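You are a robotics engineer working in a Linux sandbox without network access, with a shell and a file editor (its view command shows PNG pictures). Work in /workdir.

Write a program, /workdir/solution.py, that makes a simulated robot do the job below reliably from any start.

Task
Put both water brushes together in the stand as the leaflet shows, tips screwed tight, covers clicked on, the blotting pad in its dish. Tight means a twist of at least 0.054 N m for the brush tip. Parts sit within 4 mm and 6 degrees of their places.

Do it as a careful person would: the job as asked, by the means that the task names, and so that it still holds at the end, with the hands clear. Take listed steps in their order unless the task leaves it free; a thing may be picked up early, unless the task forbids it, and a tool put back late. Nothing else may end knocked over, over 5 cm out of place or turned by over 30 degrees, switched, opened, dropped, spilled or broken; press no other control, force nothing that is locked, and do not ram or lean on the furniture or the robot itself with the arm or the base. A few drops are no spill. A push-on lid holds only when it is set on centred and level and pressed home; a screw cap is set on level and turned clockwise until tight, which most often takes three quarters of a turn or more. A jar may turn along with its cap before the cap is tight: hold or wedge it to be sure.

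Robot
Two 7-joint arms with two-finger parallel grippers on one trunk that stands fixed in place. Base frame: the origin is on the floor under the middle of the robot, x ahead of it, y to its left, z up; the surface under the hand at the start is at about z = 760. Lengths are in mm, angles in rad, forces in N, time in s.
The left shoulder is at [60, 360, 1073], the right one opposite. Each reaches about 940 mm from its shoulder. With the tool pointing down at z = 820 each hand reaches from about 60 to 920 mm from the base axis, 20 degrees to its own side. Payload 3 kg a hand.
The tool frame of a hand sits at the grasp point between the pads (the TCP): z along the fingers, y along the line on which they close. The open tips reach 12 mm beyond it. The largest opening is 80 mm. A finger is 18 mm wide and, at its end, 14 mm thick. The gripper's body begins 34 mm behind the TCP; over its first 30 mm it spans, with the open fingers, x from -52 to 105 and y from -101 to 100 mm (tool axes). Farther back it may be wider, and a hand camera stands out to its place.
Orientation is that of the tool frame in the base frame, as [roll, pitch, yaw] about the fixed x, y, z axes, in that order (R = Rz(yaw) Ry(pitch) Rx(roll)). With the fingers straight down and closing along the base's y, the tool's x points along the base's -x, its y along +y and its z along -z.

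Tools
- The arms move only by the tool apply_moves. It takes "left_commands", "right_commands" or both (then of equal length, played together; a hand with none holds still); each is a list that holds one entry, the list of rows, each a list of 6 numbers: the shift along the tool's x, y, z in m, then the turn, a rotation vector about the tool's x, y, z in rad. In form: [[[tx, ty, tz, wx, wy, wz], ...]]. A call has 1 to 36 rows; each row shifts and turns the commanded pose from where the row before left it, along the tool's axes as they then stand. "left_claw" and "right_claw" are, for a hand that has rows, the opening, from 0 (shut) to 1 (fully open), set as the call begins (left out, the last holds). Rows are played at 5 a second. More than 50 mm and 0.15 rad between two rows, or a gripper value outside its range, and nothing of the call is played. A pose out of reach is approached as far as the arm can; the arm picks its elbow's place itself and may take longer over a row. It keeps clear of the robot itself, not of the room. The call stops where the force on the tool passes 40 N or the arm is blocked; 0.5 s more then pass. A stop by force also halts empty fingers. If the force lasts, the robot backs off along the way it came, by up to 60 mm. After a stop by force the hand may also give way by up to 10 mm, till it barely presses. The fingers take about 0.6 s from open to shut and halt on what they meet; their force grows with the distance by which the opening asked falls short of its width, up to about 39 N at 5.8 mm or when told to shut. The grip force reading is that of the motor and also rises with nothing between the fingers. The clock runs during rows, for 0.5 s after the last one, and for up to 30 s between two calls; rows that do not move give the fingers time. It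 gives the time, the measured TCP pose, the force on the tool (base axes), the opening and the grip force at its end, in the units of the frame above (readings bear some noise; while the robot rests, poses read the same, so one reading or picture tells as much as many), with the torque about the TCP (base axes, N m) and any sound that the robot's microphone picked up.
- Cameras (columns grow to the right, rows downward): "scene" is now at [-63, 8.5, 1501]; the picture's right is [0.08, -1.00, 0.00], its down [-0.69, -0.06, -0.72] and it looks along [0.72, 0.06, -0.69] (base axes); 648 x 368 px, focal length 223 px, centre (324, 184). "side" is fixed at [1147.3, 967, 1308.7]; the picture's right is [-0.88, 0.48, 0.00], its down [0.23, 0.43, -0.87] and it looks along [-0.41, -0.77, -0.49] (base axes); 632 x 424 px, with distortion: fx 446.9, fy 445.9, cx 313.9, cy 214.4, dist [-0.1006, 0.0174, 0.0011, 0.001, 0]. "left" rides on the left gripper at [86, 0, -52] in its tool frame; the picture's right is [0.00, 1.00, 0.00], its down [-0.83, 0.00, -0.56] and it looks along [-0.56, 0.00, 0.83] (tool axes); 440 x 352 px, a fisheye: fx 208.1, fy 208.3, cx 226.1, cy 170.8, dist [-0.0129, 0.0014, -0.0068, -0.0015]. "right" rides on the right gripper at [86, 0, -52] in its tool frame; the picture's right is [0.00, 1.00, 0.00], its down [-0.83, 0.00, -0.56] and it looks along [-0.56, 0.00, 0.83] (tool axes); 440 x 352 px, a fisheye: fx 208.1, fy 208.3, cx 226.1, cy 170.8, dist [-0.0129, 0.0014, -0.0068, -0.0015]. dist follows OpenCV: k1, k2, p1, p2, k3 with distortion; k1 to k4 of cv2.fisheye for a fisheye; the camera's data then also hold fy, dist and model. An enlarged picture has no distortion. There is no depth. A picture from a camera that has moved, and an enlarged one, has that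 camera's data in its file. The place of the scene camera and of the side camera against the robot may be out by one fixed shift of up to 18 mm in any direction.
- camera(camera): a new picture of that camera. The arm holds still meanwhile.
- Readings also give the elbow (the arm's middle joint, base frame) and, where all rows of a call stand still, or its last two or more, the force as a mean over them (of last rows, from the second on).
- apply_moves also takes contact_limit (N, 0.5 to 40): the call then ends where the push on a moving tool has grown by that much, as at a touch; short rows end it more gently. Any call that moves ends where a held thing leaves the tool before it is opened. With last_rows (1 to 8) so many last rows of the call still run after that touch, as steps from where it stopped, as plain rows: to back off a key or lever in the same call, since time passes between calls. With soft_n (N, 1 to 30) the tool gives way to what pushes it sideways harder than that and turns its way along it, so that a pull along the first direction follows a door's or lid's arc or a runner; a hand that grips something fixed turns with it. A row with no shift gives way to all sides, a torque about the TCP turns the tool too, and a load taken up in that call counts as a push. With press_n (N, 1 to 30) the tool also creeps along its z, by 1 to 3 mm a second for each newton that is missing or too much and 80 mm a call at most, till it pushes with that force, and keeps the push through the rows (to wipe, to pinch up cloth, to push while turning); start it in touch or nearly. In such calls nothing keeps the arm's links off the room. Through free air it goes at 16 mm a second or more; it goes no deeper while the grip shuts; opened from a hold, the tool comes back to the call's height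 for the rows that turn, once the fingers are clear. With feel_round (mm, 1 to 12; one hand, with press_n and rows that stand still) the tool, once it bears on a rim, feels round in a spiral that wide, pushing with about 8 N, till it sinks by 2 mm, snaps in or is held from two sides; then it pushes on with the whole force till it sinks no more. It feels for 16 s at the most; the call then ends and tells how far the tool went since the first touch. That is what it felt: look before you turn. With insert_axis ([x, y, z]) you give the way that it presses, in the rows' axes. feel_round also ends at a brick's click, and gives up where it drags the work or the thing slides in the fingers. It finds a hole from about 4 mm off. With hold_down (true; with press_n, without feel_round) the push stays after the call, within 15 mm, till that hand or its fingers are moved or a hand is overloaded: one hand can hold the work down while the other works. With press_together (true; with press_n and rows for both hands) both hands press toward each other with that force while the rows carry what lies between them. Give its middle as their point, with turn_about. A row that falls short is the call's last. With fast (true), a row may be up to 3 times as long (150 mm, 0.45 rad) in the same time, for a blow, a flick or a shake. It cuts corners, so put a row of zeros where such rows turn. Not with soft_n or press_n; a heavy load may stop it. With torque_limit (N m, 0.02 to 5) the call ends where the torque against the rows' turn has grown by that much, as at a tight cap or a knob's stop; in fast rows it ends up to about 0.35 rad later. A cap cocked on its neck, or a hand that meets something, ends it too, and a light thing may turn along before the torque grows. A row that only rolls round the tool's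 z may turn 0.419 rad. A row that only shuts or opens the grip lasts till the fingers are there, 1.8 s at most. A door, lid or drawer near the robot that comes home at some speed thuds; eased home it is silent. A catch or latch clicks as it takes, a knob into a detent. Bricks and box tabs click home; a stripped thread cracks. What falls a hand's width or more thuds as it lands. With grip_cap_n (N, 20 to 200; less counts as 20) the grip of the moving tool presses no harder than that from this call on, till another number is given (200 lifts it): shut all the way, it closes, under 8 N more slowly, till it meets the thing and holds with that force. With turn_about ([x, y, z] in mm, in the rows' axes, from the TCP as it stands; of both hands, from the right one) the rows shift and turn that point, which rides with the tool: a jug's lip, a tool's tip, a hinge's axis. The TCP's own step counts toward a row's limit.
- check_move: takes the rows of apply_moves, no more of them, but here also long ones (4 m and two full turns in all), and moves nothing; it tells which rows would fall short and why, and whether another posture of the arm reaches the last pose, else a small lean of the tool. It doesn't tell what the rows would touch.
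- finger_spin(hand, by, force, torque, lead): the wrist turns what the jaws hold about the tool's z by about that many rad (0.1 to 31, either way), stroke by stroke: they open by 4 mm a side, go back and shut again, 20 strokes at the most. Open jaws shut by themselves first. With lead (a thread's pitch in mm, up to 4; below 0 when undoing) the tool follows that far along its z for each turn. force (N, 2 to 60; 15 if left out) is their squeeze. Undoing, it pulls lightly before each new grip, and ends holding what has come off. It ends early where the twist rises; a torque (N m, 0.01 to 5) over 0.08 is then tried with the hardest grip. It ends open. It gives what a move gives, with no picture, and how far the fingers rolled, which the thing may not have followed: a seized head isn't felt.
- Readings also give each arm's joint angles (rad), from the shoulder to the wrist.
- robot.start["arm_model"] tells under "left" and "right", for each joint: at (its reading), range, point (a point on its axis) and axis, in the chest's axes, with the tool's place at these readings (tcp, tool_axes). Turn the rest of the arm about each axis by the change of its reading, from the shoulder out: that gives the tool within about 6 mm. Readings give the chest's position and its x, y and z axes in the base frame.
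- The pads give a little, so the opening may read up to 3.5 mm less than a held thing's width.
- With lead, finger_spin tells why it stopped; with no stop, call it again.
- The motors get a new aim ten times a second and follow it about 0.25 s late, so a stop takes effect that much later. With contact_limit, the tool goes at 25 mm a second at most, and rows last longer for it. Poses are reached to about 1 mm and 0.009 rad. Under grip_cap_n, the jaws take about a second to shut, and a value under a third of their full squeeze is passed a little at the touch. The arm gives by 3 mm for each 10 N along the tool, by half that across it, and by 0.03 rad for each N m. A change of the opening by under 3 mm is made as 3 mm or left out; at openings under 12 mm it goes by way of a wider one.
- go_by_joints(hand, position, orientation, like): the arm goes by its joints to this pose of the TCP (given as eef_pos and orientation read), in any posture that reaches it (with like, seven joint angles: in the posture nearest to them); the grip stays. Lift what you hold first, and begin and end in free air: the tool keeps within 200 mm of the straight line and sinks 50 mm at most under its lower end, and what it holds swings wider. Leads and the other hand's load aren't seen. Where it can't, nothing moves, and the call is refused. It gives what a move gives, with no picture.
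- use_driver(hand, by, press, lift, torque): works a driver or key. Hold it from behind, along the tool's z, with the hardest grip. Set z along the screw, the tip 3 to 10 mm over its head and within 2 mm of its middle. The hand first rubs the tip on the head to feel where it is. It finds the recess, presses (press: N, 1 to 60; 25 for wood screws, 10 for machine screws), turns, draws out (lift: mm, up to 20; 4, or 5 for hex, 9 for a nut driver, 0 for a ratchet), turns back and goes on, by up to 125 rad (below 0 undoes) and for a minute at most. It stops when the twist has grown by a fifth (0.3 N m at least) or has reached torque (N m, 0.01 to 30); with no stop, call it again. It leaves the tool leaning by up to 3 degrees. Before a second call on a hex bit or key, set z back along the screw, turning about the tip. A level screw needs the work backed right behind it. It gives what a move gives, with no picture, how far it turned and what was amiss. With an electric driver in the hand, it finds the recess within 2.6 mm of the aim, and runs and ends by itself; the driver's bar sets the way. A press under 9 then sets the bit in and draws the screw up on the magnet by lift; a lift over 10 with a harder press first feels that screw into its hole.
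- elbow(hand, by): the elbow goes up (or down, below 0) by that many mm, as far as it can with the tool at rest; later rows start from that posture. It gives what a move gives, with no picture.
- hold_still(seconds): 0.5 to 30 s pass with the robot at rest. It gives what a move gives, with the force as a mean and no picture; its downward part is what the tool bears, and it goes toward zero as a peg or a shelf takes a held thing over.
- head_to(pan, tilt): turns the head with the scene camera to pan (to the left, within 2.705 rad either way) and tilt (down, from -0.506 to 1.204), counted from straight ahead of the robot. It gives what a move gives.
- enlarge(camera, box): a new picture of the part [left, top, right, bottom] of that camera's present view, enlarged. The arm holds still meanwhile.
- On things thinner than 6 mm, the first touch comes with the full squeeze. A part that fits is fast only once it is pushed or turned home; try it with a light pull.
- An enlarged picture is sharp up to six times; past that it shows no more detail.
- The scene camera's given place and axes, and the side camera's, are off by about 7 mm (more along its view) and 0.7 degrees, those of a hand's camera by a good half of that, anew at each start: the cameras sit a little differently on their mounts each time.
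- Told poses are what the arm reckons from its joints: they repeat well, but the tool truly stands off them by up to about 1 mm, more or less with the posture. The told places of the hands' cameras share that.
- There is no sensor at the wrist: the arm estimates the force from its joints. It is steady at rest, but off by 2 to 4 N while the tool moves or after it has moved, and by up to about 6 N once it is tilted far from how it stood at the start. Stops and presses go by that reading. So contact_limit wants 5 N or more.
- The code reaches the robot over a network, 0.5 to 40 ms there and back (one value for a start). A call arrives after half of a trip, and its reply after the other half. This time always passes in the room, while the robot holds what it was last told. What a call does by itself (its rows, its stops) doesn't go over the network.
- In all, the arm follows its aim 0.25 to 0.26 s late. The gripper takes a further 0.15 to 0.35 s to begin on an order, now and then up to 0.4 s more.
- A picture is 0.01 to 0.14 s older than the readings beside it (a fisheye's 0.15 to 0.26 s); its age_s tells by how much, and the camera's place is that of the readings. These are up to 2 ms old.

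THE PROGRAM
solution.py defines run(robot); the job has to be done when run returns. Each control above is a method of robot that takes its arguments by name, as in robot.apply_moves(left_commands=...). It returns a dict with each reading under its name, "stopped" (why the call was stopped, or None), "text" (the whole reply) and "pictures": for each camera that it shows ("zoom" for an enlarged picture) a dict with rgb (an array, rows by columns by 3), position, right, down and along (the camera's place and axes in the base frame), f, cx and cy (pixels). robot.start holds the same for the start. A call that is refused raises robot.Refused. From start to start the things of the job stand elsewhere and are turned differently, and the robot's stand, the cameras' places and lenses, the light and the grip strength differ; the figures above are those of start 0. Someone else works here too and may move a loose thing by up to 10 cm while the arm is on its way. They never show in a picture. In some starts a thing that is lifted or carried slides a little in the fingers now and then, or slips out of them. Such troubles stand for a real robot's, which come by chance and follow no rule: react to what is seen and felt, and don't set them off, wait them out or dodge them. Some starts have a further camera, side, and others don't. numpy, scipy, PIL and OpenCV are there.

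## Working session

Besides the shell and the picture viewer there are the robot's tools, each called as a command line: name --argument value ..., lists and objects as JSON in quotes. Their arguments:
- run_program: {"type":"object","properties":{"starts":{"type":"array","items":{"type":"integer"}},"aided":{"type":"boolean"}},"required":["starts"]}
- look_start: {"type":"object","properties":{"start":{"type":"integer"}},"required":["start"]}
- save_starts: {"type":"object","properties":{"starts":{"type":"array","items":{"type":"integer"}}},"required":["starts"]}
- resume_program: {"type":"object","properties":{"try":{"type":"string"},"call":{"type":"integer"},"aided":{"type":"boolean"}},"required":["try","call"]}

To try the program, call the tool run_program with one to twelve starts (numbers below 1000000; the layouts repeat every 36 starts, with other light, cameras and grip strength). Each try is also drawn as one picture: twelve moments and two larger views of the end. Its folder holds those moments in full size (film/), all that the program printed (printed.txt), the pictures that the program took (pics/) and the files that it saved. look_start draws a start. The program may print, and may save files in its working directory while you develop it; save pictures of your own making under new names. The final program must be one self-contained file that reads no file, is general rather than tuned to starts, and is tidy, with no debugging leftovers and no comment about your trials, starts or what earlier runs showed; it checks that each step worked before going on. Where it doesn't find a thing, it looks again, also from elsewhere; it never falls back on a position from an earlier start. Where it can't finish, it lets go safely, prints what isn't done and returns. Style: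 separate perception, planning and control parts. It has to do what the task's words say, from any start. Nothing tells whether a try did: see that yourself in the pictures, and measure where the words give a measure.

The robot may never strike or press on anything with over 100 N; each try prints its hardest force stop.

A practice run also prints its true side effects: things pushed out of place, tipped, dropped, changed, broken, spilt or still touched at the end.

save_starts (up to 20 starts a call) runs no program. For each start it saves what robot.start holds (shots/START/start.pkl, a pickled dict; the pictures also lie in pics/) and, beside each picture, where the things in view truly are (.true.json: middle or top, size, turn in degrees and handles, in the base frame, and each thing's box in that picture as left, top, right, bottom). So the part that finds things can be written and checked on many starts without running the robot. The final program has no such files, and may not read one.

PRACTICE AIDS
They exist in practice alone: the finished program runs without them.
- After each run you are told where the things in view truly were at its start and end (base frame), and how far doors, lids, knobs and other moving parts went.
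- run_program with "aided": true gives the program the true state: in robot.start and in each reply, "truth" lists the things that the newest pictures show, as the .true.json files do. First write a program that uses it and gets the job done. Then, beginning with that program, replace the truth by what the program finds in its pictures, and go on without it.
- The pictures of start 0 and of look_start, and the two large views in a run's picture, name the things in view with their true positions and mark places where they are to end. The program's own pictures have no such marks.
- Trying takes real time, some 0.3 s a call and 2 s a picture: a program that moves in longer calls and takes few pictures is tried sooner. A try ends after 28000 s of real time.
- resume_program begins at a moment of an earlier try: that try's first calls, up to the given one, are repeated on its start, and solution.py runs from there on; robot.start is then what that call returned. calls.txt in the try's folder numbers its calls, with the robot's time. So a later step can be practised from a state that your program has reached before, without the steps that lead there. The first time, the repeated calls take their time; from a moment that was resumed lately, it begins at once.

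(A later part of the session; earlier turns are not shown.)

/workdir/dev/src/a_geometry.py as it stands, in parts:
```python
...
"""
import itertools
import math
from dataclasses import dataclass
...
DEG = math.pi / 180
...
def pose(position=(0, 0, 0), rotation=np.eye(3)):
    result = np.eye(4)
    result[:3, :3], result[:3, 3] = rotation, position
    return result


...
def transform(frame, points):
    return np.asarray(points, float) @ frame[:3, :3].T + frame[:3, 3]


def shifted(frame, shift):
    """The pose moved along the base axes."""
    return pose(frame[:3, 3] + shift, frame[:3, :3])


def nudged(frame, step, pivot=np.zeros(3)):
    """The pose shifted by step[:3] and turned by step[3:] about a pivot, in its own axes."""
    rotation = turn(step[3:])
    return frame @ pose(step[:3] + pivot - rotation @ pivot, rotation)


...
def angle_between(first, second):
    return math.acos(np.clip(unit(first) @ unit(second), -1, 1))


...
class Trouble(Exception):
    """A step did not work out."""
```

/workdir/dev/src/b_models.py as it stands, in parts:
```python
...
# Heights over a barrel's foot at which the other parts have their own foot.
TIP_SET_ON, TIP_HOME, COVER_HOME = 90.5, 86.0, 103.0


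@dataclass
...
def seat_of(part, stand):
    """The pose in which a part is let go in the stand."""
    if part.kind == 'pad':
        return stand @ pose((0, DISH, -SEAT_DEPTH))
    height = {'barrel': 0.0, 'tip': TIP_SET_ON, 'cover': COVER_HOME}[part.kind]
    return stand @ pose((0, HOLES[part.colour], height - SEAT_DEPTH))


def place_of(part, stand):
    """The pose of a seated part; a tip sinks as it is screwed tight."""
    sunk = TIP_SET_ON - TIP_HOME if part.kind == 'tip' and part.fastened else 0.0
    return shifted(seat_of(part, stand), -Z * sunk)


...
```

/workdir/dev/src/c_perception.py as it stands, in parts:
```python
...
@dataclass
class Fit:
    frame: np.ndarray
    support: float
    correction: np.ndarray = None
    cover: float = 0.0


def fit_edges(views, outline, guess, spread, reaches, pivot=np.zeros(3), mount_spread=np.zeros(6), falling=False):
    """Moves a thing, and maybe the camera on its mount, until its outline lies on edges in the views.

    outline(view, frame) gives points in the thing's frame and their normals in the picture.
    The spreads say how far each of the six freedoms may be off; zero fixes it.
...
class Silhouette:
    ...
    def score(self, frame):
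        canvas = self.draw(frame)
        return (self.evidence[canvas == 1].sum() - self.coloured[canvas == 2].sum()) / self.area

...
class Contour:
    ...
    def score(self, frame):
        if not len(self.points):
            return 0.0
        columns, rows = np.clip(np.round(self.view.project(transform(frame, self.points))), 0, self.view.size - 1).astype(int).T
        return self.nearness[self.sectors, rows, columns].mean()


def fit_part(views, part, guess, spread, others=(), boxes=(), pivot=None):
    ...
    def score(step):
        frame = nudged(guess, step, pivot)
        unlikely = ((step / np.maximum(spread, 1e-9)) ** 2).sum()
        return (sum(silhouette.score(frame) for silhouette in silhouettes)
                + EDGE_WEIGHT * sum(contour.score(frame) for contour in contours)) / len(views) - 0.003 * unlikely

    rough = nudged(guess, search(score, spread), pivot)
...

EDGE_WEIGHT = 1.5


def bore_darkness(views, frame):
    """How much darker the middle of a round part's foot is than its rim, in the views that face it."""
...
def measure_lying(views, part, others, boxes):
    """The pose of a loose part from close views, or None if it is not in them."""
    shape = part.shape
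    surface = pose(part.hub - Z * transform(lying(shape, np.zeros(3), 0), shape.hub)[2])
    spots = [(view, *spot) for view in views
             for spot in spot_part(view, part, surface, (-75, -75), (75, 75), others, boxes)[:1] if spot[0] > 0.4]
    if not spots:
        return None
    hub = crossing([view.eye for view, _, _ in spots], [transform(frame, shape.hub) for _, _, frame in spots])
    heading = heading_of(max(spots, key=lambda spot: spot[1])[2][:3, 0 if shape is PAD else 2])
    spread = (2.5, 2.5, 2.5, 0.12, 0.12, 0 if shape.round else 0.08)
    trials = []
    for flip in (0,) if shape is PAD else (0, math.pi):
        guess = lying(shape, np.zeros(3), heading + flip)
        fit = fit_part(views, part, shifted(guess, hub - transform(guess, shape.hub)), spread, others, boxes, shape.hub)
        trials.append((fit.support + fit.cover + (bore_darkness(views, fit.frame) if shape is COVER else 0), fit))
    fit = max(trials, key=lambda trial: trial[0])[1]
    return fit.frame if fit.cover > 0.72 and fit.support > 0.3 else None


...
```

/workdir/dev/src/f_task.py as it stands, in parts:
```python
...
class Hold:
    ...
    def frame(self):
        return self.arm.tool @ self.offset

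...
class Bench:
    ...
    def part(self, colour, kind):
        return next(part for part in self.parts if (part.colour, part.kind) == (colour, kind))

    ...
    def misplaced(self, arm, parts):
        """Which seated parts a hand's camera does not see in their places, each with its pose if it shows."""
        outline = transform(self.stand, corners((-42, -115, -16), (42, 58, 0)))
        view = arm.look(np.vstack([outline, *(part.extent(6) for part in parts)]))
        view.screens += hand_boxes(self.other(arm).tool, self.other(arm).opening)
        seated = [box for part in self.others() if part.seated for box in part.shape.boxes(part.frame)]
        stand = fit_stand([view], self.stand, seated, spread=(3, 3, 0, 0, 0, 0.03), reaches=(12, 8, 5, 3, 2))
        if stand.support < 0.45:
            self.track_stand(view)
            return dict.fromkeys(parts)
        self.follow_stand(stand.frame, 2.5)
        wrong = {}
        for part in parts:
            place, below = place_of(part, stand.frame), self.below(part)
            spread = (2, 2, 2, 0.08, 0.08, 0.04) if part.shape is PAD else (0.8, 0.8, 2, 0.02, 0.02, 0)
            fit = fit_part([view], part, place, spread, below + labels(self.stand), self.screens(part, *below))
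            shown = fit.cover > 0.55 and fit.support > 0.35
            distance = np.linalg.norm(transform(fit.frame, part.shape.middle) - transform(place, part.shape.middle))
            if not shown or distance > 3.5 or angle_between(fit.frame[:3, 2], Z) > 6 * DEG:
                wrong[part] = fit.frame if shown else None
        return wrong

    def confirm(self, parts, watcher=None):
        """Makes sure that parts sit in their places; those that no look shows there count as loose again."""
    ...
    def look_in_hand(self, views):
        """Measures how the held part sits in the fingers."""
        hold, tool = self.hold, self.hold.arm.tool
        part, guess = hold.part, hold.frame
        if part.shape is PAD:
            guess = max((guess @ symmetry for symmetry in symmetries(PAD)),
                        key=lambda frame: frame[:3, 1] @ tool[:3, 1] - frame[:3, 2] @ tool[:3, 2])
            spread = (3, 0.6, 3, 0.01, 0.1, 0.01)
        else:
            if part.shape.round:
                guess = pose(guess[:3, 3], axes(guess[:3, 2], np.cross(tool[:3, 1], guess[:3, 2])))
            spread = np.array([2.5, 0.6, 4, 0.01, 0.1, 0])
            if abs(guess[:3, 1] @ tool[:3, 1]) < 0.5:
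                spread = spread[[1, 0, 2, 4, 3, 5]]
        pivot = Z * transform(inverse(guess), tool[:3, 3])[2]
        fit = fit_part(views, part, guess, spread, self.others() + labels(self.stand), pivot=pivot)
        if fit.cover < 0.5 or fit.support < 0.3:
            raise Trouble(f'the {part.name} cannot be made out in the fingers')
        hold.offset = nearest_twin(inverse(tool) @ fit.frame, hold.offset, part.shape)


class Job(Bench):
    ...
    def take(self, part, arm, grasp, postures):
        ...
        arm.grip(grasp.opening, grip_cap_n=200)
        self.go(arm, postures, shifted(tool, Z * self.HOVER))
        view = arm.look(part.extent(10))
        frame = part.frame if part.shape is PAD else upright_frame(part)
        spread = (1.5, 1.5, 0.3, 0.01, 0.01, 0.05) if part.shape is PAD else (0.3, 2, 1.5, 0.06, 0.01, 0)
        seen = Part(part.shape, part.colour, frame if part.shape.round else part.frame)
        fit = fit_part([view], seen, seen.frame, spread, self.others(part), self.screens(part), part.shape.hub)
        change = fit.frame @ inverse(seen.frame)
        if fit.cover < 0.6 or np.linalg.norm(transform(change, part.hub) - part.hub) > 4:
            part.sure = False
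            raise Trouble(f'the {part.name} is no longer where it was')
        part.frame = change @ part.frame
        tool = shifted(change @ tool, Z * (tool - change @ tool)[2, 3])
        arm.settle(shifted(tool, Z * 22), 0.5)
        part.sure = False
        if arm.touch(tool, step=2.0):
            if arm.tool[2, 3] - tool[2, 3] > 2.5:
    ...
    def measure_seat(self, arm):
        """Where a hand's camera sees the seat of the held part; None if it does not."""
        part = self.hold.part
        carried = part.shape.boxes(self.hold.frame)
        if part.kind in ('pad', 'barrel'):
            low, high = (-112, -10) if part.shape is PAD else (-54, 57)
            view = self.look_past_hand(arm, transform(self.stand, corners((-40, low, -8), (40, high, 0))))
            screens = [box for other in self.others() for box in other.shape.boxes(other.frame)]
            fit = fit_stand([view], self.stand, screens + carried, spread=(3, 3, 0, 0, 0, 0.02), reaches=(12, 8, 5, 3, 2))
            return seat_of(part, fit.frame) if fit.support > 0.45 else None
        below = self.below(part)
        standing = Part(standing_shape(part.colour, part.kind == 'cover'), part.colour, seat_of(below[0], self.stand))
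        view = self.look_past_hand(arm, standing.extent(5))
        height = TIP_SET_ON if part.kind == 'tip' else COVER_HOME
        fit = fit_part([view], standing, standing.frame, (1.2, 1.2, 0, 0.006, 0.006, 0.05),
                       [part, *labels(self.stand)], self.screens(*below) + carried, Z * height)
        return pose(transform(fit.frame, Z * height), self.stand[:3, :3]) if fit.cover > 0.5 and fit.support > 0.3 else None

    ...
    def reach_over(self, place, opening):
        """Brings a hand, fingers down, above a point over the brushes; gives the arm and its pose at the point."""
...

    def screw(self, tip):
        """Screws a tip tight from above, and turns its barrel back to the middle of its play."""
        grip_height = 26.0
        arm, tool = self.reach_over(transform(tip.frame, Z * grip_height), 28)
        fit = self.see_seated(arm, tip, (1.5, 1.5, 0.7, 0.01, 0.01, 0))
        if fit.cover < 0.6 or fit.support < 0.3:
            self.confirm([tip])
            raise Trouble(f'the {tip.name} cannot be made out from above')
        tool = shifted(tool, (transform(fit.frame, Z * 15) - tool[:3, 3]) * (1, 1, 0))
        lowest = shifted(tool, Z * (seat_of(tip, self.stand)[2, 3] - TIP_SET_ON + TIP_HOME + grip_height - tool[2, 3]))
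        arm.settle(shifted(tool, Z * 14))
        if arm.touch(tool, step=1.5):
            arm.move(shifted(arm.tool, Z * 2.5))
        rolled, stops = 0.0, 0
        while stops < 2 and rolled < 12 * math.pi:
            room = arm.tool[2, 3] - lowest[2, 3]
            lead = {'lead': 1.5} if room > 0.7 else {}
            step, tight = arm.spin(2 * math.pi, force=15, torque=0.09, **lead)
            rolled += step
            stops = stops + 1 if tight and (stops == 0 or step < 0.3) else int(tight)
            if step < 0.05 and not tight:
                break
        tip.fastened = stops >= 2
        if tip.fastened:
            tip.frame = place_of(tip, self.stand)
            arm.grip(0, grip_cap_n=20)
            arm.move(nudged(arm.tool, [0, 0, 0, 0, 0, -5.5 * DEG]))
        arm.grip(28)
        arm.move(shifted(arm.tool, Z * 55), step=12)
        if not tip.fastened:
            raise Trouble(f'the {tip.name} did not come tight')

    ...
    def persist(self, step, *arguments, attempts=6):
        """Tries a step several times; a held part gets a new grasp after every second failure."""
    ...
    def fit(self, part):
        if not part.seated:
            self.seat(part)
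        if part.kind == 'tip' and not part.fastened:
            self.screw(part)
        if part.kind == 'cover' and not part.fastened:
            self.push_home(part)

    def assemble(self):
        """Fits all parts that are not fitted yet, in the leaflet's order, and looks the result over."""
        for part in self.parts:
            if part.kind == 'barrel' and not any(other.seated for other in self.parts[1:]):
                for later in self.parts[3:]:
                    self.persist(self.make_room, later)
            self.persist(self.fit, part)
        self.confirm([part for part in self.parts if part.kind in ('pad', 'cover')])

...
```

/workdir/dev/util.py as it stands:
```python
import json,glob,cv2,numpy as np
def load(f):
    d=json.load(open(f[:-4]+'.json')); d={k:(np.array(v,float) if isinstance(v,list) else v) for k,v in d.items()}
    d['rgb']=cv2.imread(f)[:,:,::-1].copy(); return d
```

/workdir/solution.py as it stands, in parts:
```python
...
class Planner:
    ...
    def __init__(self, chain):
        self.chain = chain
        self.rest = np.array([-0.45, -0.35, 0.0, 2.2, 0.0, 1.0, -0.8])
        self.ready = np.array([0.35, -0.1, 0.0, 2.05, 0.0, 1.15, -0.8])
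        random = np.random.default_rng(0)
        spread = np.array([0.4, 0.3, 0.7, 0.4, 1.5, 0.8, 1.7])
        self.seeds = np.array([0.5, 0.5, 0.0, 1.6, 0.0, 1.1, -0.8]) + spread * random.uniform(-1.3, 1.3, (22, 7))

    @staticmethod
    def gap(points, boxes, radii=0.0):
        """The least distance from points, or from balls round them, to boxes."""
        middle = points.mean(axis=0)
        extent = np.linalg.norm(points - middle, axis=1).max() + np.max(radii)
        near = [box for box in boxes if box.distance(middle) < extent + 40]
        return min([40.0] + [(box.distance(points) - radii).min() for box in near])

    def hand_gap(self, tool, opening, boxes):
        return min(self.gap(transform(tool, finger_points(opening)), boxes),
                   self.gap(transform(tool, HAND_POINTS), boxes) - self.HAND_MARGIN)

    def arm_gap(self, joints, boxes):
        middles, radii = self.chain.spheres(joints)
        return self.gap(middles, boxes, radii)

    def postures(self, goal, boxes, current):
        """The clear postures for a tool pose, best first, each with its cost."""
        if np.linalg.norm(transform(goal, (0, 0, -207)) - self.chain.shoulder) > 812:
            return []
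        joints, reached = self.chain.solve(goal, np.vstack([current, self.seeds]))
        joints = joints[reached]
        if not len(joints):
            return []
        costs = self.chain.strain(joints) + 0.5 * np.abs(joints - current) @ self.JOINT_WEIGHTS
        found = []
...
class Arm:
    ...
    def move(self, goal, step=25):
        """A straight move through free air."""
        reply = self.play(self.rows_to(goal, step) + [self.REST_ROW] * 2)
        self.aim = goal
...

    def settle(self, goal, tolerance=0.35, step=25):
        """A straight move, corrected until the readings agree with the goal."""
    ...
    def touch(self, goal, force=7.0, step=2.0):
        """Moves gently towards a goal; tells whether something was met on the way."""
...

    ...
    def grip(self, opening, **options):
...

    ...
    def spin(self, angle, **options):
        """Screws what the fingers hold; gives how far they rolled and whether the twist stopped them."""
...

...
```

```bash
cd /workdir && cp -r dev/src dev/src_v2 && python3 - <<'E'
import re
def sub(f,a,b,n=1):
    s=open(f).read(); assert s.count(a)>=1,(f,a); 
    if n==1: assert s.count(a)==1,(f,a,s.count(a))
    open(f,'w').write(s.replace(a,b))
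c='dev/src/c_perception.py'; t='dev/src/f_task.py'
sub(c,'''class Fit:
    frame: np.ndarray
    support: float
    correction: np.ndarray = None
    cover: float = 0.0
''','''class Fit:
    """A fitted pose, with the share of its outline that lies on edges and of its area that has the right colour."""
    frame: np.ndarray
    support: float
    correction: np.ndarray = None
    cover: float = 0.0

    @property
    def credible(self):
        return min(self.cover, self.support) > 0.3 and self.cover + self.support > 1.0
''')
sub(c,'''

EDGE_WEIGHT = 1.5
''','')
sub(c,'''        return (sum(silhouette.score(frame) for silhouette in silhouettes)
                + EDGE_WEIGHT * sum(contour.score(frame) for contour in contours)) / len(views) - 0.003 * unlikely
''','''        matches = [silhouette.score(frame) + 1.5 * contour.score(frame)
                   for silhouette, contour in zip(silhouettes, contours)]
        return np.mean(matches) - 0.003 * unlikely
''')
sub(c,'''    return fit.frame if fit.cover > 0.72 and fit.support > 0.3 else None''','''    return fit.frame if fit.credible and fit.cover + fit.support > 1.2 else None''')
sub(t,'''            shown = fit.cover > 0.55 and fit.support > 0.35
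''','')
sub(t,'''            if not shown or distance > 3.5 or angle_between(fit.frame[:3, 2], Z) > 6 * DEG:
                wrong[part] = fit.frame if shown else None''','''            if not fit.credible or distance > 3.5 or angle_between(fit.frame[:3, 2], Z) > 6 * DEG:
                wrong[part] = fit.frame if fit.credible else None''')
sub(t,'''        if fit.cover < 0.5 or fit.support < 0.3:
            raise Trouble(f'the {part.name} cannot be made out in''','''        if not fit.credible:
            raise Trouble(f'the {part.name} cannot be made out in''')
sub(t,"if fit.cover < 0.6 or np.linalg.norm(transform(change","if not fit.credible or np.linalg.norm(transform(change")
sub(t,"self.stand[:3, :3]) if fit.cover > 0.5 and fit.support > 0.3 else None","self.stand[:3, :3]) if fit.credible else None")
sub(t,'''        if fit.cover < 0.6 or fit.support < 0.3:
            self.confirm([tip])''','''        if not fit.credible:
            self.confirm([tip])''')
sub(t,'''        tool = shifted(tool, (transform(fit.frame, Z * 15) - tool[:3, 3]) * (1, 1, 0))
        lowest = shifted(tool, Z * (seat_of(tip, self.stand)[2, 3] - TIP_SET_ON + TIP_HOME + grip_height - tool[2, 3]))
        arm.settle(shifted(tool, Z * 14))
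        if arm.touch(tool, step=1.5):
            arm.move(shifted(arm.tool, Z * 2.5))
        rolled, stops = 0.0, 0
        while stops < 2 and rolled < 12 * math.pi:
            room = arm.tool[2, 3] - lowest[2, 3]
            lead = {'lead': 1.5} if room > 0.7 else {}
            step, tight = arm.spin(2 * math.pi, force=15, torque=0.09, **lead)
            rolled += step
            stops = stops + 1 if tight and (stops == 0 or step < 0.3) else int(tight)
            if step < 0.05 and not tight:
                break
        tip.fastened = stops >= 2
        if tip.fastened:
            tip.frame = place_of(tip, self.stand)
            arm.grip(0, grip_cap_n=20)
            arm.move(nudged(arm.tool, [0, 0, 0, 0, 0, -5.5 * DEG]))
''','''        lowest = shifted(tool, Z * (TIP_HOME - TIP_SET_ON))
        tool = shifted(tool, (transform(fit.frame, Z * 15) - tool[:3, 3]) * (1, 1, 0))
        arm.settle(shifted(tool, Z * 14))
        if arm.touch(tool, step=1.5):
            arm.move(shifted(arm.tool, Z * 2.5))
        tip.fastened = self.spin_tight(arm, lowest)
        if tip.fastened:
            tip.frame = place_of(tip, self.stand)
            arm.grip(0, grip_cap_n=20)
            arm.move(nudged(arm.tool, [0, 0, 0, 0, 0, -4.5 * DEG]))
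''')
sub(t,'''    def screw(self, tip):''','''    @staticmethod
    def spin_tight(arm, lowest):
        """Turns a tip, a round at a time, until the twist has stopped the hand twice; tells whether it has.

        Between the rounds the hand goes back over the middle of the hole, no deeper than its lowest pose.
        """
        stops, room = 0, arm.tool[2, 3] - lowest[2, 3]
        for _ in range(10):
            lead = {'lead': THREAD_PITCH} if room > 0.7 else {}
            rolled, tight = arm.spin(2 * math.pi, force=15, torque=0.09, **lead)
            stops = stops + 1 if tight and rolled < 0.3 else int(tight)
            room = np.clip(arm.tool[2, 3] - lowest[2, 3], 0, max(0, room))
            arm.move(shifted(lowest, Z * room))
            if stops == 2:
                return True
        return False

    def screw(self, tip):''')
sub(t,'''        arm, tool = self.reach_over(transform(tip.frame, Z * grip_height), 28)''','''        arm, tool = self.reach_over(transform(seat_of(tip, self.stand), Z * grip_height), 28)''')
sub('dev/src/b_models.py','''TIP_SET_ON, TIP_HOME, COVER_HOME = 90.5, 86.0, 103.0
''','''TIP_SET_ON, TIP_HOME, COVER_HOME = 90.5, 86.0, 103.0
THREAD_PITCH = 1.5
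''')
sub(t,'''                for later in self.parts[3:]:
                    self.persist(self.make_room, later)
''','''                for later in self.parts[3:]:
                    with contextlib.suppress(Trouble):
                        self.persist(self.make_room, later, attempts=3)
''')
sub('dev/src/a_geometry.py','import itertools\n','import contextlib\nimport itertools\n')
E
sh dev/build.sh dev/debug.py && python3 -c "import ast;ast.parse(open('solution.py').read())"; sed -n '/def screw/,/def push_home/p' dev/src/f_task.py
```

```text
    def screw(self, tip):
        """Screws a tip tight from above, and turns its barrel back to the middle of its play."""
        grip_height = 26.0
        arm, tool = self.reach_over(transform(seat_of(tip, self.stand), Z * grip_height), 28)
        fit = self.see_seated(arm, tip, (1.5, 1.5, 0.7, 0.01, 0.01, 0))
        if not fit.credible:
            self.confirm([tip])
            raise Trouble(f'the {tip.name} cannot be made out from above')
        lowest = shifted(tool, Z * (TIP_HOME - TIP_SET_ON))
        tool = shifted(tool, (transform(fit.frame, Z * 15) - tool[:3, 3]) * (1, 1, 0))
        arm.settle(shifted(tool, Z * 14))
        if arm.touch(tool, step=1.5):
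            arm.move(shifted(arm.tool, Z * 2.5))
        tip.fastened = self.spin_tight(arm, lowest)
        if tip.fastened:
            tip.frame = place_of(tip, self.stand)
            arm.grip(0, grip_cap_n=20)
            arm.move(nudged(arm.tool, [0, 0, 0, 0, 0, -4.5 * DEG]))
        arm.grip(28)
        arm.move(shifted(arm.tool, Z * 55), step=12)
        if not tip.fastened:
            raise Trouble(f'the {tip.name} did not come tight')

    def push_home(self, cover):
```

run_program --starts '[37,39,40,41]'

```text
start 37: the program ran to its end; ended at 1672 s after 1019 calls; force stops 0; side effects: none; picture: runs/028_start37/film.png
truly, at the start (base frame, mm): blotting pad middle [678.0, -117.0, 777.0], turned 22.0 degrees; brush barrel middle [790.0, 129.0, 780.0], turned 180.0 degrees; brush barrel middle [790.0, -170.0, 780.0], turned 0.0 degrees; brush tip middle [649.0, 104.0, 768.0], turned -116.0 degrees; brush cover middle [857.0, 92.0, 768.0], turned 23.0 degrees; brush tip middle [762.0, -169.0, 772.0], turned 1.0 degrees; brush cover middle [705.0, 37.0, 773.0], turned -67.0 degrees; water brush leaflet middle [752.0, 436.0, 893.0], turned -88.0 degrees; brush stand middle [780.0, -24.0, 783.0], turned -90.0 degrees; project board middle [750.0, -20.0, 770.0], turned -90.0 degrees
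truly, at the end (base frame, mm): blotting pad middle [780.0, -73.0, 785.0], turned -1.0 degrees; brush barrel middle [780.0, 30.0, 821.0], turned 89.0 degrees; brush barrel middle [780.0, -20.0, 821.0], turned 89.0 degrees; brush tip middle [780.0, 30.0, 889.0], turned -107.0 degrees; brush cover middle [857.0, 92.0, 768.0], turned 23.0 degrees; brush tip middle [780.0, -20.0, 889.0], turned 169.0 degrees; brush cover middle [693.0, 64.0, 774.0], turned -100.0 degrees; water brush leaflet middle [752.0, 436.0, 893.0], turned -88.0 degrees

[911 1488s] choose_grasp blue cover none 
[911 1488s] choose_grasp blue cover none cpu 4.4
Setback: the blue cover cannot be reached.
[921 1510s]  stand [779.56   4.43 799.88] -0.31 sup 0.94
[921 1510s]  spot missing []
[921 1510s]  spot missing []
[937 1532s]  fit measure_lying blue cover [857.55  92.26 767.57] hd -67 tilt 90.2 sup 0.99 cov 0.82 d [-3.55 -1.61  0.72] [ 0.07 -0.2  -0.  ] bore 0.19 
[937 1532s]  fit measure_lying blue cover [857.33  92.74 767.67] hd 115 tilt 84.8 sup 0.89 cov 0.83 d [-3.45  1.59 -0.2 ] [2.29 5.23 0.02] bore 0.00 
[937 1532s] choose_grasp blue cover none 
[937 1532s] choose_grasp blue cover none cpu 4.4
Setback: the blue cover cannot be reached.
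[947 1554s]  stand [779.62   4.42 799.88] -0.31 sup 0.94
[947 1554s]  spot missing []
[947 1554s]  spot missing []
[963 1575s]  fit measure_lying blue cover [857.42  92.13 767.99] hd -68 tilt 90.0 sup 0.97 cov 0.81 d [-4.12 -1.63  0.1 ] [-0.01  0.02  0.  ] bore 0.18 
[963 1575s]  fit measure_lying blue cover [857.06  92.99 768.01] hd 113 tilt 87.6 sup 0.80 cov 0.82 d [-4.1   1.64  0.84] [0.84 2.38 0.01] bore 0.07 
[963 1575s] choose_grasp blue cover none 
[963 1575s] choose_grasp blue cover none cpu 4.6
Setback: the blue cover cannot be reached.
[973 1596s]  stand [779.56   4.42 799.88] -0.31 sup 0.94
[973 1596s]  spot missing []
[973 1596s]  spot missing []
[988 1617s]  fit measure_lying blue cover [857.39  92.22 767.64] hd -68 tilt 89.9 sup 0.99 cov 0.82 d [-3.58 -1.57  0.53] [-0.05  0.09  0.  ] bore 0.18 
[988 1617s]  fit measure_lying blue cover [856.96  93.07 767.7 ] hd 113 tilt 87.9 sup 0.89 cov 0.82 d [-3.51  1.5   0.42] [0.71 2.11 0.01] bore 0.06 
[988 1617s] choose_grasp blue cover none 
[988 1617s] choose_grasp blue cover none cpu 4.7
Setback: the blue cover cannot be reached.
[998 1638s]  stand [779.56   4.43 799.88] -0.31 sup 0.94
[998 1638s]  spot missing []
[998 1638s]  spot missing []
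[1012 1655s]  fit measure_lying blue cover [857.67  92.23 767.59] hd -67 tilt 90.2 sup 0.99 cov 0.82 d [-3.66 -1.52  0.61] [ 0.09 -0.2   0.  ] bore 0.20 
[1012 1655s]  fit measure_lying blue cover [857.23  93.1  767.7 ] hd 113 tilt 87.8 sup 0.92 cov 0.82 d [-3.55  1.44  0.37] [0.8  2.25 0.01] bore 0.04 
[1012 1655s] choose_grasp blue cover none 
[1012 1655s] choose_grasp blue cover none cpu 4.2
Setback: the blue cover cannot be reached.
Setback: the blue cover cannot be reached.
Giving up: the blue cover cannot be reached.
Not done: blue cover, orange cover.
calls 1019 cpu 187.127404305

start 39: the program ran to its end; ended at 1203 s after 845 calls; force stops 0; side effects: none; picture: runs/028_start39/film.png
truly, at the start (base frame, mm): blotting pad middle [703.0, 28.0, 777.0], turned -96.0 degrees; brush barrel middle [790.0, 230.0, 780.0], turned 180.0 degrees; brush barrel middle [790.0, -70.0, 780.0], turned 0.0 degrees; brush tip middle [859.0, 107.0, 766.0], turned -143.0 degrees; brush cover middle [634.0, 215.0, 768.0], turned -63.0 degrees; brush tip middle [675.0, 136.0, 772.0], turned -156.0 degrees; brush cover middle [697.0, 72.0, 773.0], turned -51.0 degrees; brush stand middle [780.0, 77.0, 783.0], turned -90.0 degrees; project board middle [750.0, 80.0, 770.0], turned -90.0 degrees; water brush leaflet middle [733.0, 554.0, 893.0], turned -91.0 degrees; blank white card middle [917.0, -116.0, 765.0], its own corners [[875.0, -172.0, 765.0], [957.0, -173.0, 765.0], [959.0, -60.0, 765.0], [877.0, -59.0, 765.0]], 100% lying open; sponge middle [930.0, -275.0, 776.0]; water brush middle [914.0, 131.0, 772.0], turned 146.0 degrees; pen cap middle [946.0, 250.0, 771.0], turned -103.0 degrees; pen cap middle [953.0, 304.0, 771.0], turned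 72.0 degrees; pen cap middle [956.0, 261.0, 771.0], turned 74.0 degrees
truly, at the end (base frame, mm): blotting pad middle [779.0, 26.0, 785.0], turned -90.0 degrees; brush barrel middle [780.0, 130.0, 821.0], turned 89.0 degrees; brush barrel middle [780.0, 80.0, 821.0], turned 95.0 degrees; brush tip middle [859.0, 107.0, 766.0], turned -143.0 degrees; brush cover middle [634.0, 215.0, 768.0], turned -63.0 degrees; brush tip middle [692.0, 3.0, 772.0], turned 103.0 degrees; brush cover middle [694.0, 59.0, 773.0], turned 89.0 degrees; water brush leaflet middle [733.0, 554.0, 893.0], turned -91.0 degrees
73 d [-5.07 -1.33  3.62] [-5.75  5.37 -0.1 ]  
[736 1028s] choose_grasp blue tip none 
[736 1028s] choose_grasp blue tip none 
Setback: the blue tip cannot be reached.
[745 1046s]  stand [779.15 103.44 799.9 ] -1.35 sup 0.96
[745 1046s]  spot missing ['blue tip']
[745 1046s]  spot missing ['blue tip']
[762 1068s]  fit measure_lying blue tip [859.37 107.54 764.94] hd 107 tilt 100.3 sup 0.92 cov 0.83 d [-1.99  0.57  0.77] [ 1.51 -0.35  0.02]  
[762 1068s]  fit measure_lying blue tip [866.19  79.88 764.58] hd -78 tilt 99.0 sup 0.45 cov 0.73 d [-2.29 -0.33  2.91] [-2.94  1.    0.02]  
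[762 1068s] choose_grasp blue tip none 
[762 1068s] choose_grasp blue tip none 
Setback: the blue tip cannot be reached.
[771 1087s]  stand [779.15 103.46 799.9 ] -1.36 sup 0.96
[771 1087s]  spot missing ['blue tip']
[771 1087s]  spot missing ['blue tip']
[788 1109s]  fit measure_lying blue tip [859.62 107.56 765.44] hd 106 tilt 100.1 sup 0.94 cov 0.82 d [-1.79  0.41  0.86] [ 1.43 -0.15 -0.  ]  
[788 1109s]  fit measure_lying blue tip [866.23  80.47 765.31] hd -78 tilt 98.0 sup 0.45 cov 0.73 d [-2.19 -0.19  2.11] [-3.2   1.97  0.01]  
[788 1109s] choose_grasp blue tip none 
[788 1109s] choose_grasp blue tip none 
Setback: the blue tip cannot be reached.
[798 1128s]  stand [779.14 103.44 799.9 ] -1.35 sup 0.96
[798 1128s]  spot missing ['blue tip']
[798 1128s]  spot missing ['blue tip']
[815 1150s]  fit measure_lying blue tip [859.43 107.41 765.92] hd 106 tilt 99.8 sup 0.88 cov 0.82 d [-1.86 -0.03  0.83] [1.41 0.18 0.01]  
[815 1150s]  fit measure_lying blue tip [866.03  81.37 766.08] hd -78 tilt 100.1 sup 0.47 cov 0.73 d [-1.59  0.02  1.08] [-3.06 -0.12  0.02]  
[815 1150s] choose_grasp blue tip none 
[815 1150s] choose_grasp blue tip none 
Setback: the blue tip cannot be reached.
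[824 1169s]  stand [779.15 103.46 799.9 ] -1.36 sup 0.96
[824 1169s]  spot missing ['blue tip']
[824 1169s]  spot missing ['blue tip']
[839 1188s]  fit measure_lying blue tip [859.48 107.66 765.44] hd 106 tilt 101.0 sup 0.93 cov 0.85 d [-1.58  0.61  1.35] [ 1.19 -0.97  0.02]  
[839 1188s]  fit measure_lying blue tip [867.2   80.9  764.66] hd -77 tilt 102.2 sup 0.57 cov 0.76 d [-2.04 -1.31  1.71] [-1.95 -2.18  0.06]  
[839 1188s] choose_grasp blue tip none 
[839 1188s] choose_grasp blue tip none 
Setback: the blue tip cannot be reached.
Setback: the blue tip cannot be reached.
Giving up: the blue tip cannot be reached.
Not done: blue tip, orange tip, blue cover, orange cover.
calls 845 cpu 167.727499493

start 40: the program ran to its end; ended at 1125 s after 839 calls; force stops 0; side effects: none; picture: runs/028_start40/film.png
truly, at the start (base frame, mm): blotting pad middle [544.0, -156.0, 777.0], turned -105.0 degrees; brush barrel middle [640.0, 29.0, 780.0], turned 180.0 degrees; brush barrel middle [640.0, -270.0, 780.0], turned 0.0 degrees; brush tip middle [592.0, 71.0, 772.0], turned 68.0 degrees; brush cover middle [594.0, 32.0, 774.0], turned 38.0 degrees; brush tip middle [511.0, -18.0, 771.0], turned -175.0 degrees; brush cover middle [568.0, -239.0, 774.0], turned 50.0 degrees; blank white card middle [767.0, -316.0, 765.0], its own corners [[725.0, -372.0, 765.0], [807.0, -373.0, 765.0], [809.0, -260.0, 765.0], [727.0, -259.0, 765.0]], 100% lying open; sponge middle [780.0, -475.0, 776.0]; brush stand middle [630.0, -124.0, 783.0], turned -90.0 degrees; project board middle [600.0, -120.0, 770.0], turned -90.0 degrees; harbour brush pen middle [839.0, 80.0, 770.0], turned -105.0 degrees; blue card middle [785.0, 235.0, 760.0], its own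 corners [[726.0, 272.0, 760.0], [731.0, 190.0, 760.0], [844.0, 198.0, 760.0], [839.0, 280.0, 760.0]], 100% lying open; water brush leaflet middle [603.0, 377.0, 893.0], turned -86.0 degrees; lagoon brush pen middle [856.0, 87.0, 770.0], turned 72.0 degrees; brush head middle [820.0, -28.0, 772.0], turned 149.0 degrees
truly, at the end (base frame, mm): blotting pad middle [630.0, -172.0, 785.0], turned -89.0 degrees; brush barrel middle [631.0, -70.0, 821.0], turned 90.0 degrees; brush barrel middle [631.0, -120.0, 821.0], turned 91.0 degrees; brush tip middle [592.0, 71.0, 772.0], turned 68.0 degrees; brush cover middle [594.0, 32.0, 774.0], turned 38.0 degrees; brush tip middle [511.0, -19.0, 771.0], turned -132.0 degrees; brush cover middle [542.0, -65.0, 774.0], turned 90.0 degrees; water brush leaflet middle [603.0, 377.0, 893.0], turned -86.0 degrees
48s]  fit measure_lying blue tip [617.15  55.16 772.57] hd -24 tilt 93.9 sup 0.39 cov 0.84 d [-0.98 -0.47  4.03] [13.33  5.91 -0.12]  
[720 948s] choose_grasp blue tip none 
[720 948s] choose_grasp blue tip none 
Setback: the blue tip cannot be reached.
[730 967s]  stand [630.61 -96.97 799.85] -0.11 sup 1.00
[730 967s]  spot missing []
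[730 967s]  spot missing []
[748 989s]  fit measure_lying blue tip [591.92  70.48 771.64] hd 143 tilt 100.8 sup 0.96 cov 0.93 d [-0.86  0.44  0.19] [ 0.31 -0.81 -0.  ]  
[748 989s]  fit measure_lying blue tip [617.15  55.01 772.92] hd -25 tilt 93.1 sup 0.41 cov 0.84 d [-0.63 -0.54  4.14] [12.97  6.72 -0.01]  
[748 989s] choose_grasp blue tip none 
[748 989s] choose_grasp blue tip none 
Setback: the blue tip cannot be reached.
[758 1008s]  stand [630.61 -96.97 799.85] -0.11 sup 1.00
[758 1008s]  spot missing []
[758 1008s]  spot missing []
[776 1029s]  fit measure_lying blue tip [591.85  70.42 771.55] hd 143 tilt 100.7 sup 0.96 cov 0.93 d [-0.71  0.76  0.35] [ 0.38 -0.66  0.  ]  
[776 1029s]  fit measure_lying blue tip [616.98  54.94 772.71] hd -25 tilt 93.5 sup 0.37 cov 0.85 d [-0.55 -0.85  3.86] [12.64  6.37 -0.25]  
[776 1029s] choose_grasp blue tip none 
[776 1029s] choose_grasp blue tip none 
Setback: the blue tip cannot be reached.
[786 1047s]  stand [630.61 -96.97 799.85] -0.11 sup 1.00
[786 1047s]  spot missing []
[786 1047s]  spot missing []
[804 1068s]  fit measure_lying blue tip [591.97  70.37 771.41] hd 143 tilt 100.8 sup 0.96 cov 0.94 d [-1.24  0.48 -0.  ] [ 0.43 -0.79  0.  ]  
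[804 1068s]  fit measure_lying blue tip [617.2   55.54 772.42] hd -23 tilt 94.6 sup 0.41 cov 0.83 d [-0.88 -0.71  4.17] [14.54  5.16 -0.23]  
[804 1068s] choose_grasp blue tip none 
[804 1068s] choose_grasp blue tip none 
Setback: the blue tip cannot be reached.
[814 1087s]  stand [630.61 -96.97 799.85] -0.11 sup 1.00
[814 1087s]  spot missing []
[814 1087s]  spot missing []
[832 1108s]  fit measure_lying blue tip [591.99  70.34 771.46] hd 143 tilt 100.6 sup 0.90 cov 0.93 d [-1.1   0.45  0.06] [ 0.56 -0.59  0.  ]  
[832 1108s]  fit measure_lying blue tip [617.18  55.32 772.83] hd -23 tilt 93.4 sup 0.40 cov 0.83 d [-0.64 -0.56  4.08] [14.2   6.32 -0.01]  
[832 1108s] choose_grasp blue tip none 
[832 1108s] choose_grasp blue tip none 
Setback: the blue tip cannot be reached.
Setback: the blue tip cannot be reached.
Giving up: the blue tip cannot be reached.
Not done: blue tip, orange tip, blue cover, orange cover.
calls 839 cpu 153.38571355

start 41: the program ran to its end; ended at 1689 s after 1100 calls; force stops 0; side effects: none; picture: runs/028_start41/film.png
truly, at the start (base frame, mm): blotting pad middle [668.0, -105.0, 777.0], turned 174.0 degrees; brush barrel middle [790.0, 80.0, 780.0], turned 180.0 degrees; brush barrel middle [790.0, -220.0, 780.0], turned 0.0 degrees; brush tip middle [755.0, 95.0, 772.0], turned -14.0 degrees; brush cover middle [852.0, -58.0, 771.0], turned -39.0 degrees; brush tip middle [748.0, -179.0, 772.0], turned 63.0 degrees; brush cover middle [729.0, -281.0, 773.0], turned -19.0 degrees; water brush leaflet middle [759.0, 414.0, 893.0], turned -91.0 degrees; brush stand middle [780.0, -73.0, 783.0], turned -90.0 degrees; project board middle [750.0, -70.0, 770.0], turned -90.0 degrees; pen cap middle [953.0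, 154.0, 771.0], turned 72.0 degrees; water brush middle [914.0, -19.0, 772.0], turned 146.0 degrees; blue card middle [935.0, 285.0, 760.0], its own corners [[876.0, 322.0, 760.0], [881.0, 240.0, 760.0], [994.0, 248.0, 760.0], [989.0, 330.0, 760.0]], 100% lying open
truly, at the end (base frame, mm): blotting pad middle [779.0, -122.0, 785.0], turned -90.0 degrees; brush barrel middle [779.0, -20.0, 821.0], turned 92.0 degrees; brush barrel middle [779.0, -70.0, 822.0], turned 92.0 degrees; brush tip middle [779.0, -20.0, 889.0], turned 172.0 degrees; brush cover middle [853.0, -59.0, 771.0], turned -38.0 degrees; brush tip middle [778.0, -70.0, 889.0], turned 149.0 degrees; brush cover middle [727.0, -281.0, 773.0], turned -22.0 degrees
ched.
[997 1529s]  stand [778.51 -44.47 800.22] -1.35 sup 0.92
[997 1529s]  spot missing ['blue cover']
[997 1529s]  spot missing ['blue cover']
[1015 1551s]  fit measure_lying blue cover [852.84 -58.59 769.55] hd -128 tilt 76.1 sup 0.97 cov 0.85 d [-4.97 -1.37 -1.13] [-7.92 13.94 -0.19] bore 0.00 
[1015 1551s]  fit measure_lying blue cover [852.56 -56.94 772.18] hd 59 tilt 88.4 sup 0.88 cov 0.84 d [-2.35  0.3   2.42] [-1.37  1.56 -0.  ] bore 0.09 
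[1015 1551s] choose_grasp blue cover none 
[1015 1551s] choose_grasp blue cover none cpu 4.8
Setback: the blue cover cannot be reached.
[1024 1570s]  stand [778.52 -44.53 800.22] -1.37 sup 0.92
[1024 1570s]  spot missing ['blue cover']
[1024 1570s]  spot missing ['blue cover']
[1040 1591s]  fit measure_lying blue cover [853.58 -56.51 770.71] hd 55 tilt 96.0 sup 0.77 cov 0.89 d [-3.56  0.93  2.44] [ 2.32 -6.02  0.  ] bore -0.06 
[1040 1591s]  fit measure_lying blue cover [852.61 -57.8  771.13] hd -125 tilt 83.0 sup 0.89 cov 0.89 d [-3.13 -0.94 -0.82] [ 2.19  6.96 -0.  ] bore 0.02 
[1040 1591s] choose_grasp blue cover none 
[1040 1591s] choose_grasp blue cover none cpu 4.3
Setback: the blue cover cannot be reached.
[1050 1610s]  stand [778.53 -44.54 800.22] -1.37 sup 0.92
[1050 1610s]  spot missing ['blue cover']
[1050 1610s]  spot missing ['blue cover']
[1068 1631s]  fit measure_lying blue cover [853.14 -58.76 769.24] hd -128 tilt 75.6 sup 0.82 cov 0.85 d [-2.5  -0.62 -1.45] [-8.06 14.47  0.  ] bore 0.00 
[1068 1631s]  fit measure_lying blue cover [853.47 -60.31 766.37] hd 54 tilt 99.5 sup 0.85 cov 0.80 d [-5.37  1.69  0.27] [-6.19 -9.49  0.2 ] bore 0.05 
[1068 1631s] choose_grasp blue cover none 
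[1068 1631s] choose_grasp blue cover none cpu 4.2
Setback: the blue cover cannot be reached.
[1077 1650s]  stand [778.52 -44.45 800.22] -1.35 sup 0.92
[1077 1650s]  spot missing ['blue cover']
[1077 1650s]  spot missing ['blue cover']
[1093 1672s]  fit measure_lying blue cover [852.35 -57.72 771.4 ] hd -125 tilt 82.5 sup 0.92 cov 0.89 d [-2.68 -0.29 -1.19] [2.32 7.5  0.01] bore -0.01 
[1093 1672s]  fit measure_lying blue cover [853.13 -56.56 771.41] hd 55 tilt 97.5 sup 0.85 cov 0.88 d [-2.67  0.21  2.59] [ 2.35 -7.46  0.01] bore -0.03 
[1093 1672s] choose_grasp blue cover none 
[1093 1672s] choose_grasp blue cover none cpu 4.7
Setback: the blue cover cannot be reached.
Setback: the blue cover cannot be reached.
Giving up: the blue cover cannot be reached.
Not done: blue cover, orange cover.
calls 1100 cpu 193.100105355
```

```bash
cd /workdir && ls runs/028_start37 && python3 - <<'E'
from PIL import Image
ims=[Image.open(f'runs/028_start{s}/film.png') for s in (37,39,40,41)]
print([i.size for i in ims])
E
ls runs/028_start37/film
```

```text
calls.txt
film
film.png
log.pkl
pics
printed.txt
solution.py
[(1280, 1000), (1280, 1000), (1280, 1000), (1280, 1000)]
00_0s.png
01_46s.png
02_92s.png
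03_147s.png
04_230s.png
05_361s.png
06_558s.png
07_688s.png
08_891s.png
09_1133s.png
10_1401s.png
11_1672s.png
```

View /workdir/runs/028_start37/film.png

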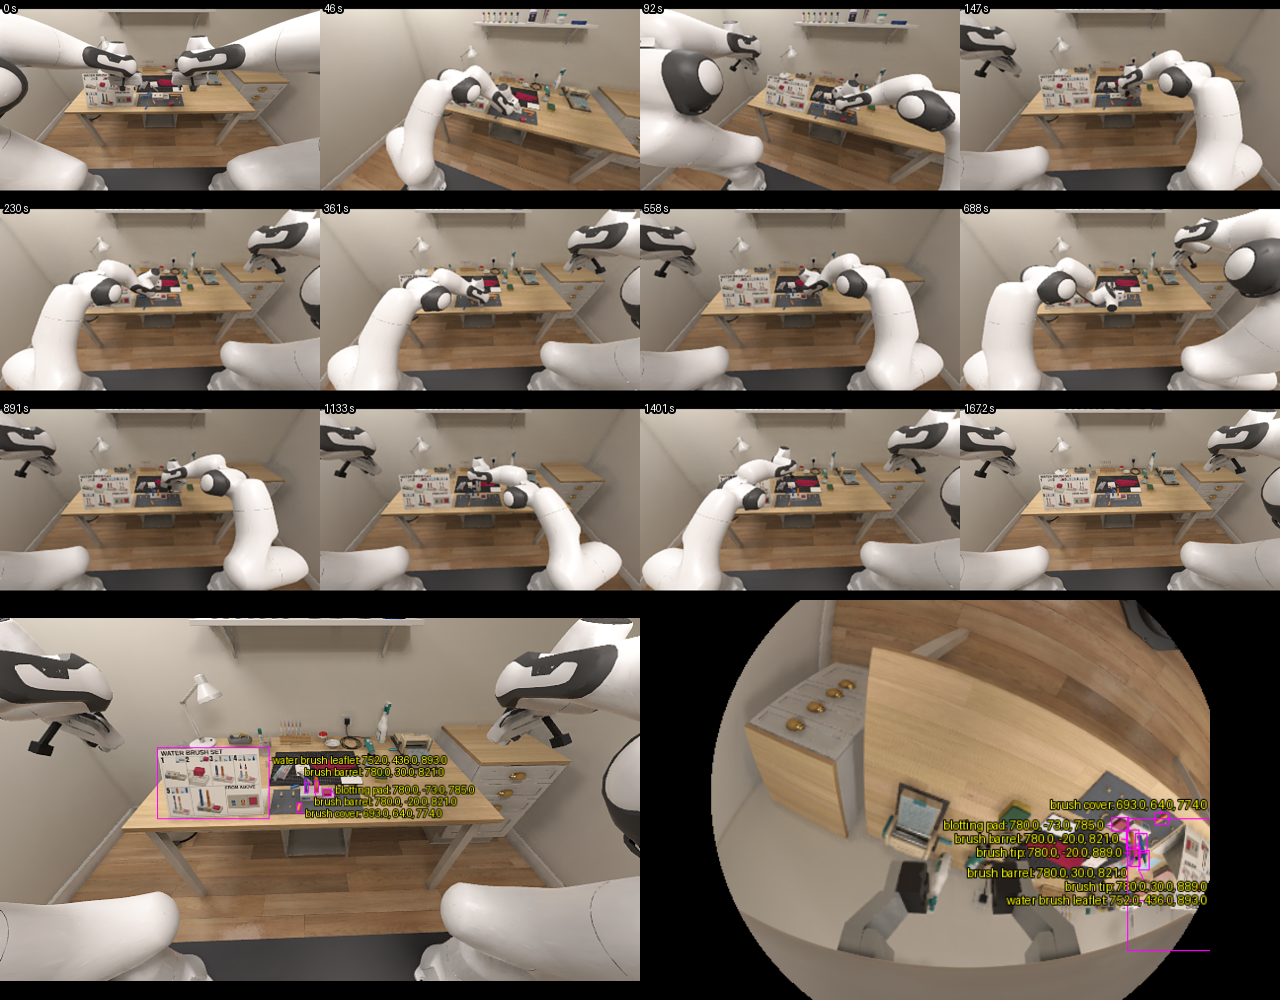

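```bash
cd /workdir && cat dev/lab.py | head -80; ls shots | tr '\n' ' '; ls shots/1 shots/1/pics; python3 -c "
import json,glob
for f in glob.glob('shots/1/pics/*scene*.true.json'): print(json.dumps(json.load(open(f)))[:2500])"; ls dev
```

```text
import glob,pickle,time,json,sys
for _f in sorted(glob.glob('/workdir/dev/src/[a-f]_*.py')): exec(compile(open(_f).read(),_f,'exec'))
exec(open('/workdir/dev/util.py').read())
np.set_printoptions(precision=2,suppress=True,linewidth=200)
def draw(view,things,scale=1,boxes=(),text=''):
    im=cv2.resize(np.clip(view.rgb,0,255).astype(np.uint8)[:,:,::-1],None,fx=scale,fy=scale,interpolation=cv2.INTER_CUBIC)
    for shape,frame in things:
        P,N=shape_outline(shape,boxes)(view,frame)
        for u in view.project(transform(frame,P)): cv2.circle(im,tuple(np.round(((u+.5)*scale-.5)*16).astype(int)),10,(0,255,0),-1,cv2.LINE_AA,4)
    cv2.putText(im,text,(3,14),0,0.45,(0,255,255),1)
    return im
def drawbox(im,view,box,scale=1):
    C=transform(box.frame,corners(-box.half,box.half)); U=((view.project(C)+.5)*scale).astype(int)
    for i in range(8):
        for b in(1,2,4):
            if not i&b: cv2.line(im,tuple(U[i]),tuple(U[i|b]),(0,0,255),1,cv2.LINE_AA)
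def sheet(ims,cols,out='/tmp/m.png'):
    H=max(i.shape[0] for i in ims);W=max(i.shape[1] for i in ims); M=np.zeros(((len(ims)+cols-1)//cols*H,cols*W,3),np.uint8)
    for k,i in enumerate(ims): M[k//cols*H:k//cols*H+i.shape[0],k%cols*W:k%cols*W+i.shape[1]]=i
    cv2.imwrite(out,M)
0 1 10 11 12 13 14 15 16 17 18 19 2 20 21 22 23 24 25 26 27 28 29 3 30 31 32 33 34 35 4 5 6 7 8 9 shots/1:
pics
start.pkl

shots/1/pics:
000_left.json
000_left.png
000_left.true.json
000_right.json
000_right.png
000_right.true.json
000_scene.json
000_scene.png
000_scene.true.json
000_side.json
000_side.png
000_side.true.json
{"time_s": 0.0, "things": [{"name": "blotting pad", "centre": [678.0, -117.0, 777.0], "size": [40.0, 40.0, 22.0], "yaw": 22.0, "tilt": 0, "foot_top_z": [766.0, 788.0], "box": [362, 181, 376, 193]}, {"name": "brush barrel", "centre": [790.0, 129.0, 780.0], "size": [17.0, 13.0, 95.0], "yaw": 180.0, "tilt": 90, "foot_top_z": [774.0, 787.0], "box": [295, 162, 319, 167]}, {"name": "brush barrel", "centre": [790.0, -170.0, 780.0], "size": [17.0, 13.0, 95.0], "yaw": 0.0, "tilt": 90, "foot_top_z": [774.0, 787.0], "box": [369, 165, 393, 170]}, {"name": "brush tip", "centre": [649.0, 104.0, 768.0], "size": [16.0, 16.0, 57.0], "yaw": -116.0, "tilt": 89, "foot_top_z": [758.0, 779.0], "box": [304, 187, 313, 198]}, {"name": "brush cover", "centre": [857.0, 92.0, 768.0], "size": [15.0, 15.0, 48.0], "yaw": 23.0, "tilt": 90, "foot_top_z": [758.0, 778.0], "box": [312, 155, 323, 160]}, {"name": "brush tip", "centre": [762.0, -169.0, 772.0], "size": [16.0, 16.0, 57.0], "yaw": 1.0, "tilt": 100, "foot_top_z": [757.0, 787.0], "box": [375, 172, 388, 177]}, {"name": "brush cover", "centre": [705.0, 37.0, 773.0], "size": [15.0, 15.0, 48.0], "yaw": -67.0, "tilt": 90, "foot_top_z": [765.0, 782.0], "box":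 [324, 176, 332, 186]}, {"name": "water brush leaflet", "centre": [752.0, 436.0, 893.0], "size": [420.0, 193.0, 265.0], "yaw": -88.0, "tilt": 0, "foot_top_z": [760.0, 1025.0], "box": [160, 104, 286, 189]}, {"name": "brush stand", "centre": [780.0, -24.0, 783.0], "size": [163.0, 72.0, 34.0], "yaw": -90.0, "tilt": 0, "foot_top_z": [766.0, 800.0], "box": [324, 158, 365, 177]}, {"name": "project board", "centre": [750.0, -20.0, 770.0], "size": [440.0, 180.0, 20.0], "yaw": -90.0, "tilt": 0, "foot_top_z": [760.0, 780.0], "box": [285, 159, 402, 195]}, {"name": "water brush", "centre": [914.0, 31.0, 772.0], "size": [14.0, 14.0, 96.0], "yaw": 146.0, "tilt": 90, "foot_top_z": [765.0, 779.0], "box": [326, 143, 339, 156]}, {"name": "blue card", "centre": [935.0, 335.0, 760.0], "corners": [[994.0, 298.0, 760.0], [989.0, 380.0, 760.0], [876.0, 372.0, 760.0], [881.0, 290.0, 760.0]], "top_z": 760.0, "own_corners": [[876.0, 372.0, 760.0], [881.0, 290.0, 760.0], [994.0, 298.0, 760.0], [989.0, 380.0, 760.0]], "lies_open": 1.0}, {"name": "brush head", "centre": [970.0, 72.0, 772.0], "size": [15.0, 14.0, 57.0], "yaw": 149.0, "tilt": 90, "foot_top_z": [765.0, 780.0]}, {"name": "harbour brush pen", "centre": [989.0, 180.0, 770.0], "size": [10.0, 10.0, 145.0], "yaw": -105.0, "tilt": 89, "foot_top_z": [762.0,
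base.py
bench_fit.py
brief.sh
build.sh
collect1.py
debug.py
exp.py
kin.py
lab.py
mk.sh
mont.py
profile.py
s0.py
show.py
src
src_v1
src_v2
t1.py
t2.py
util.py
```

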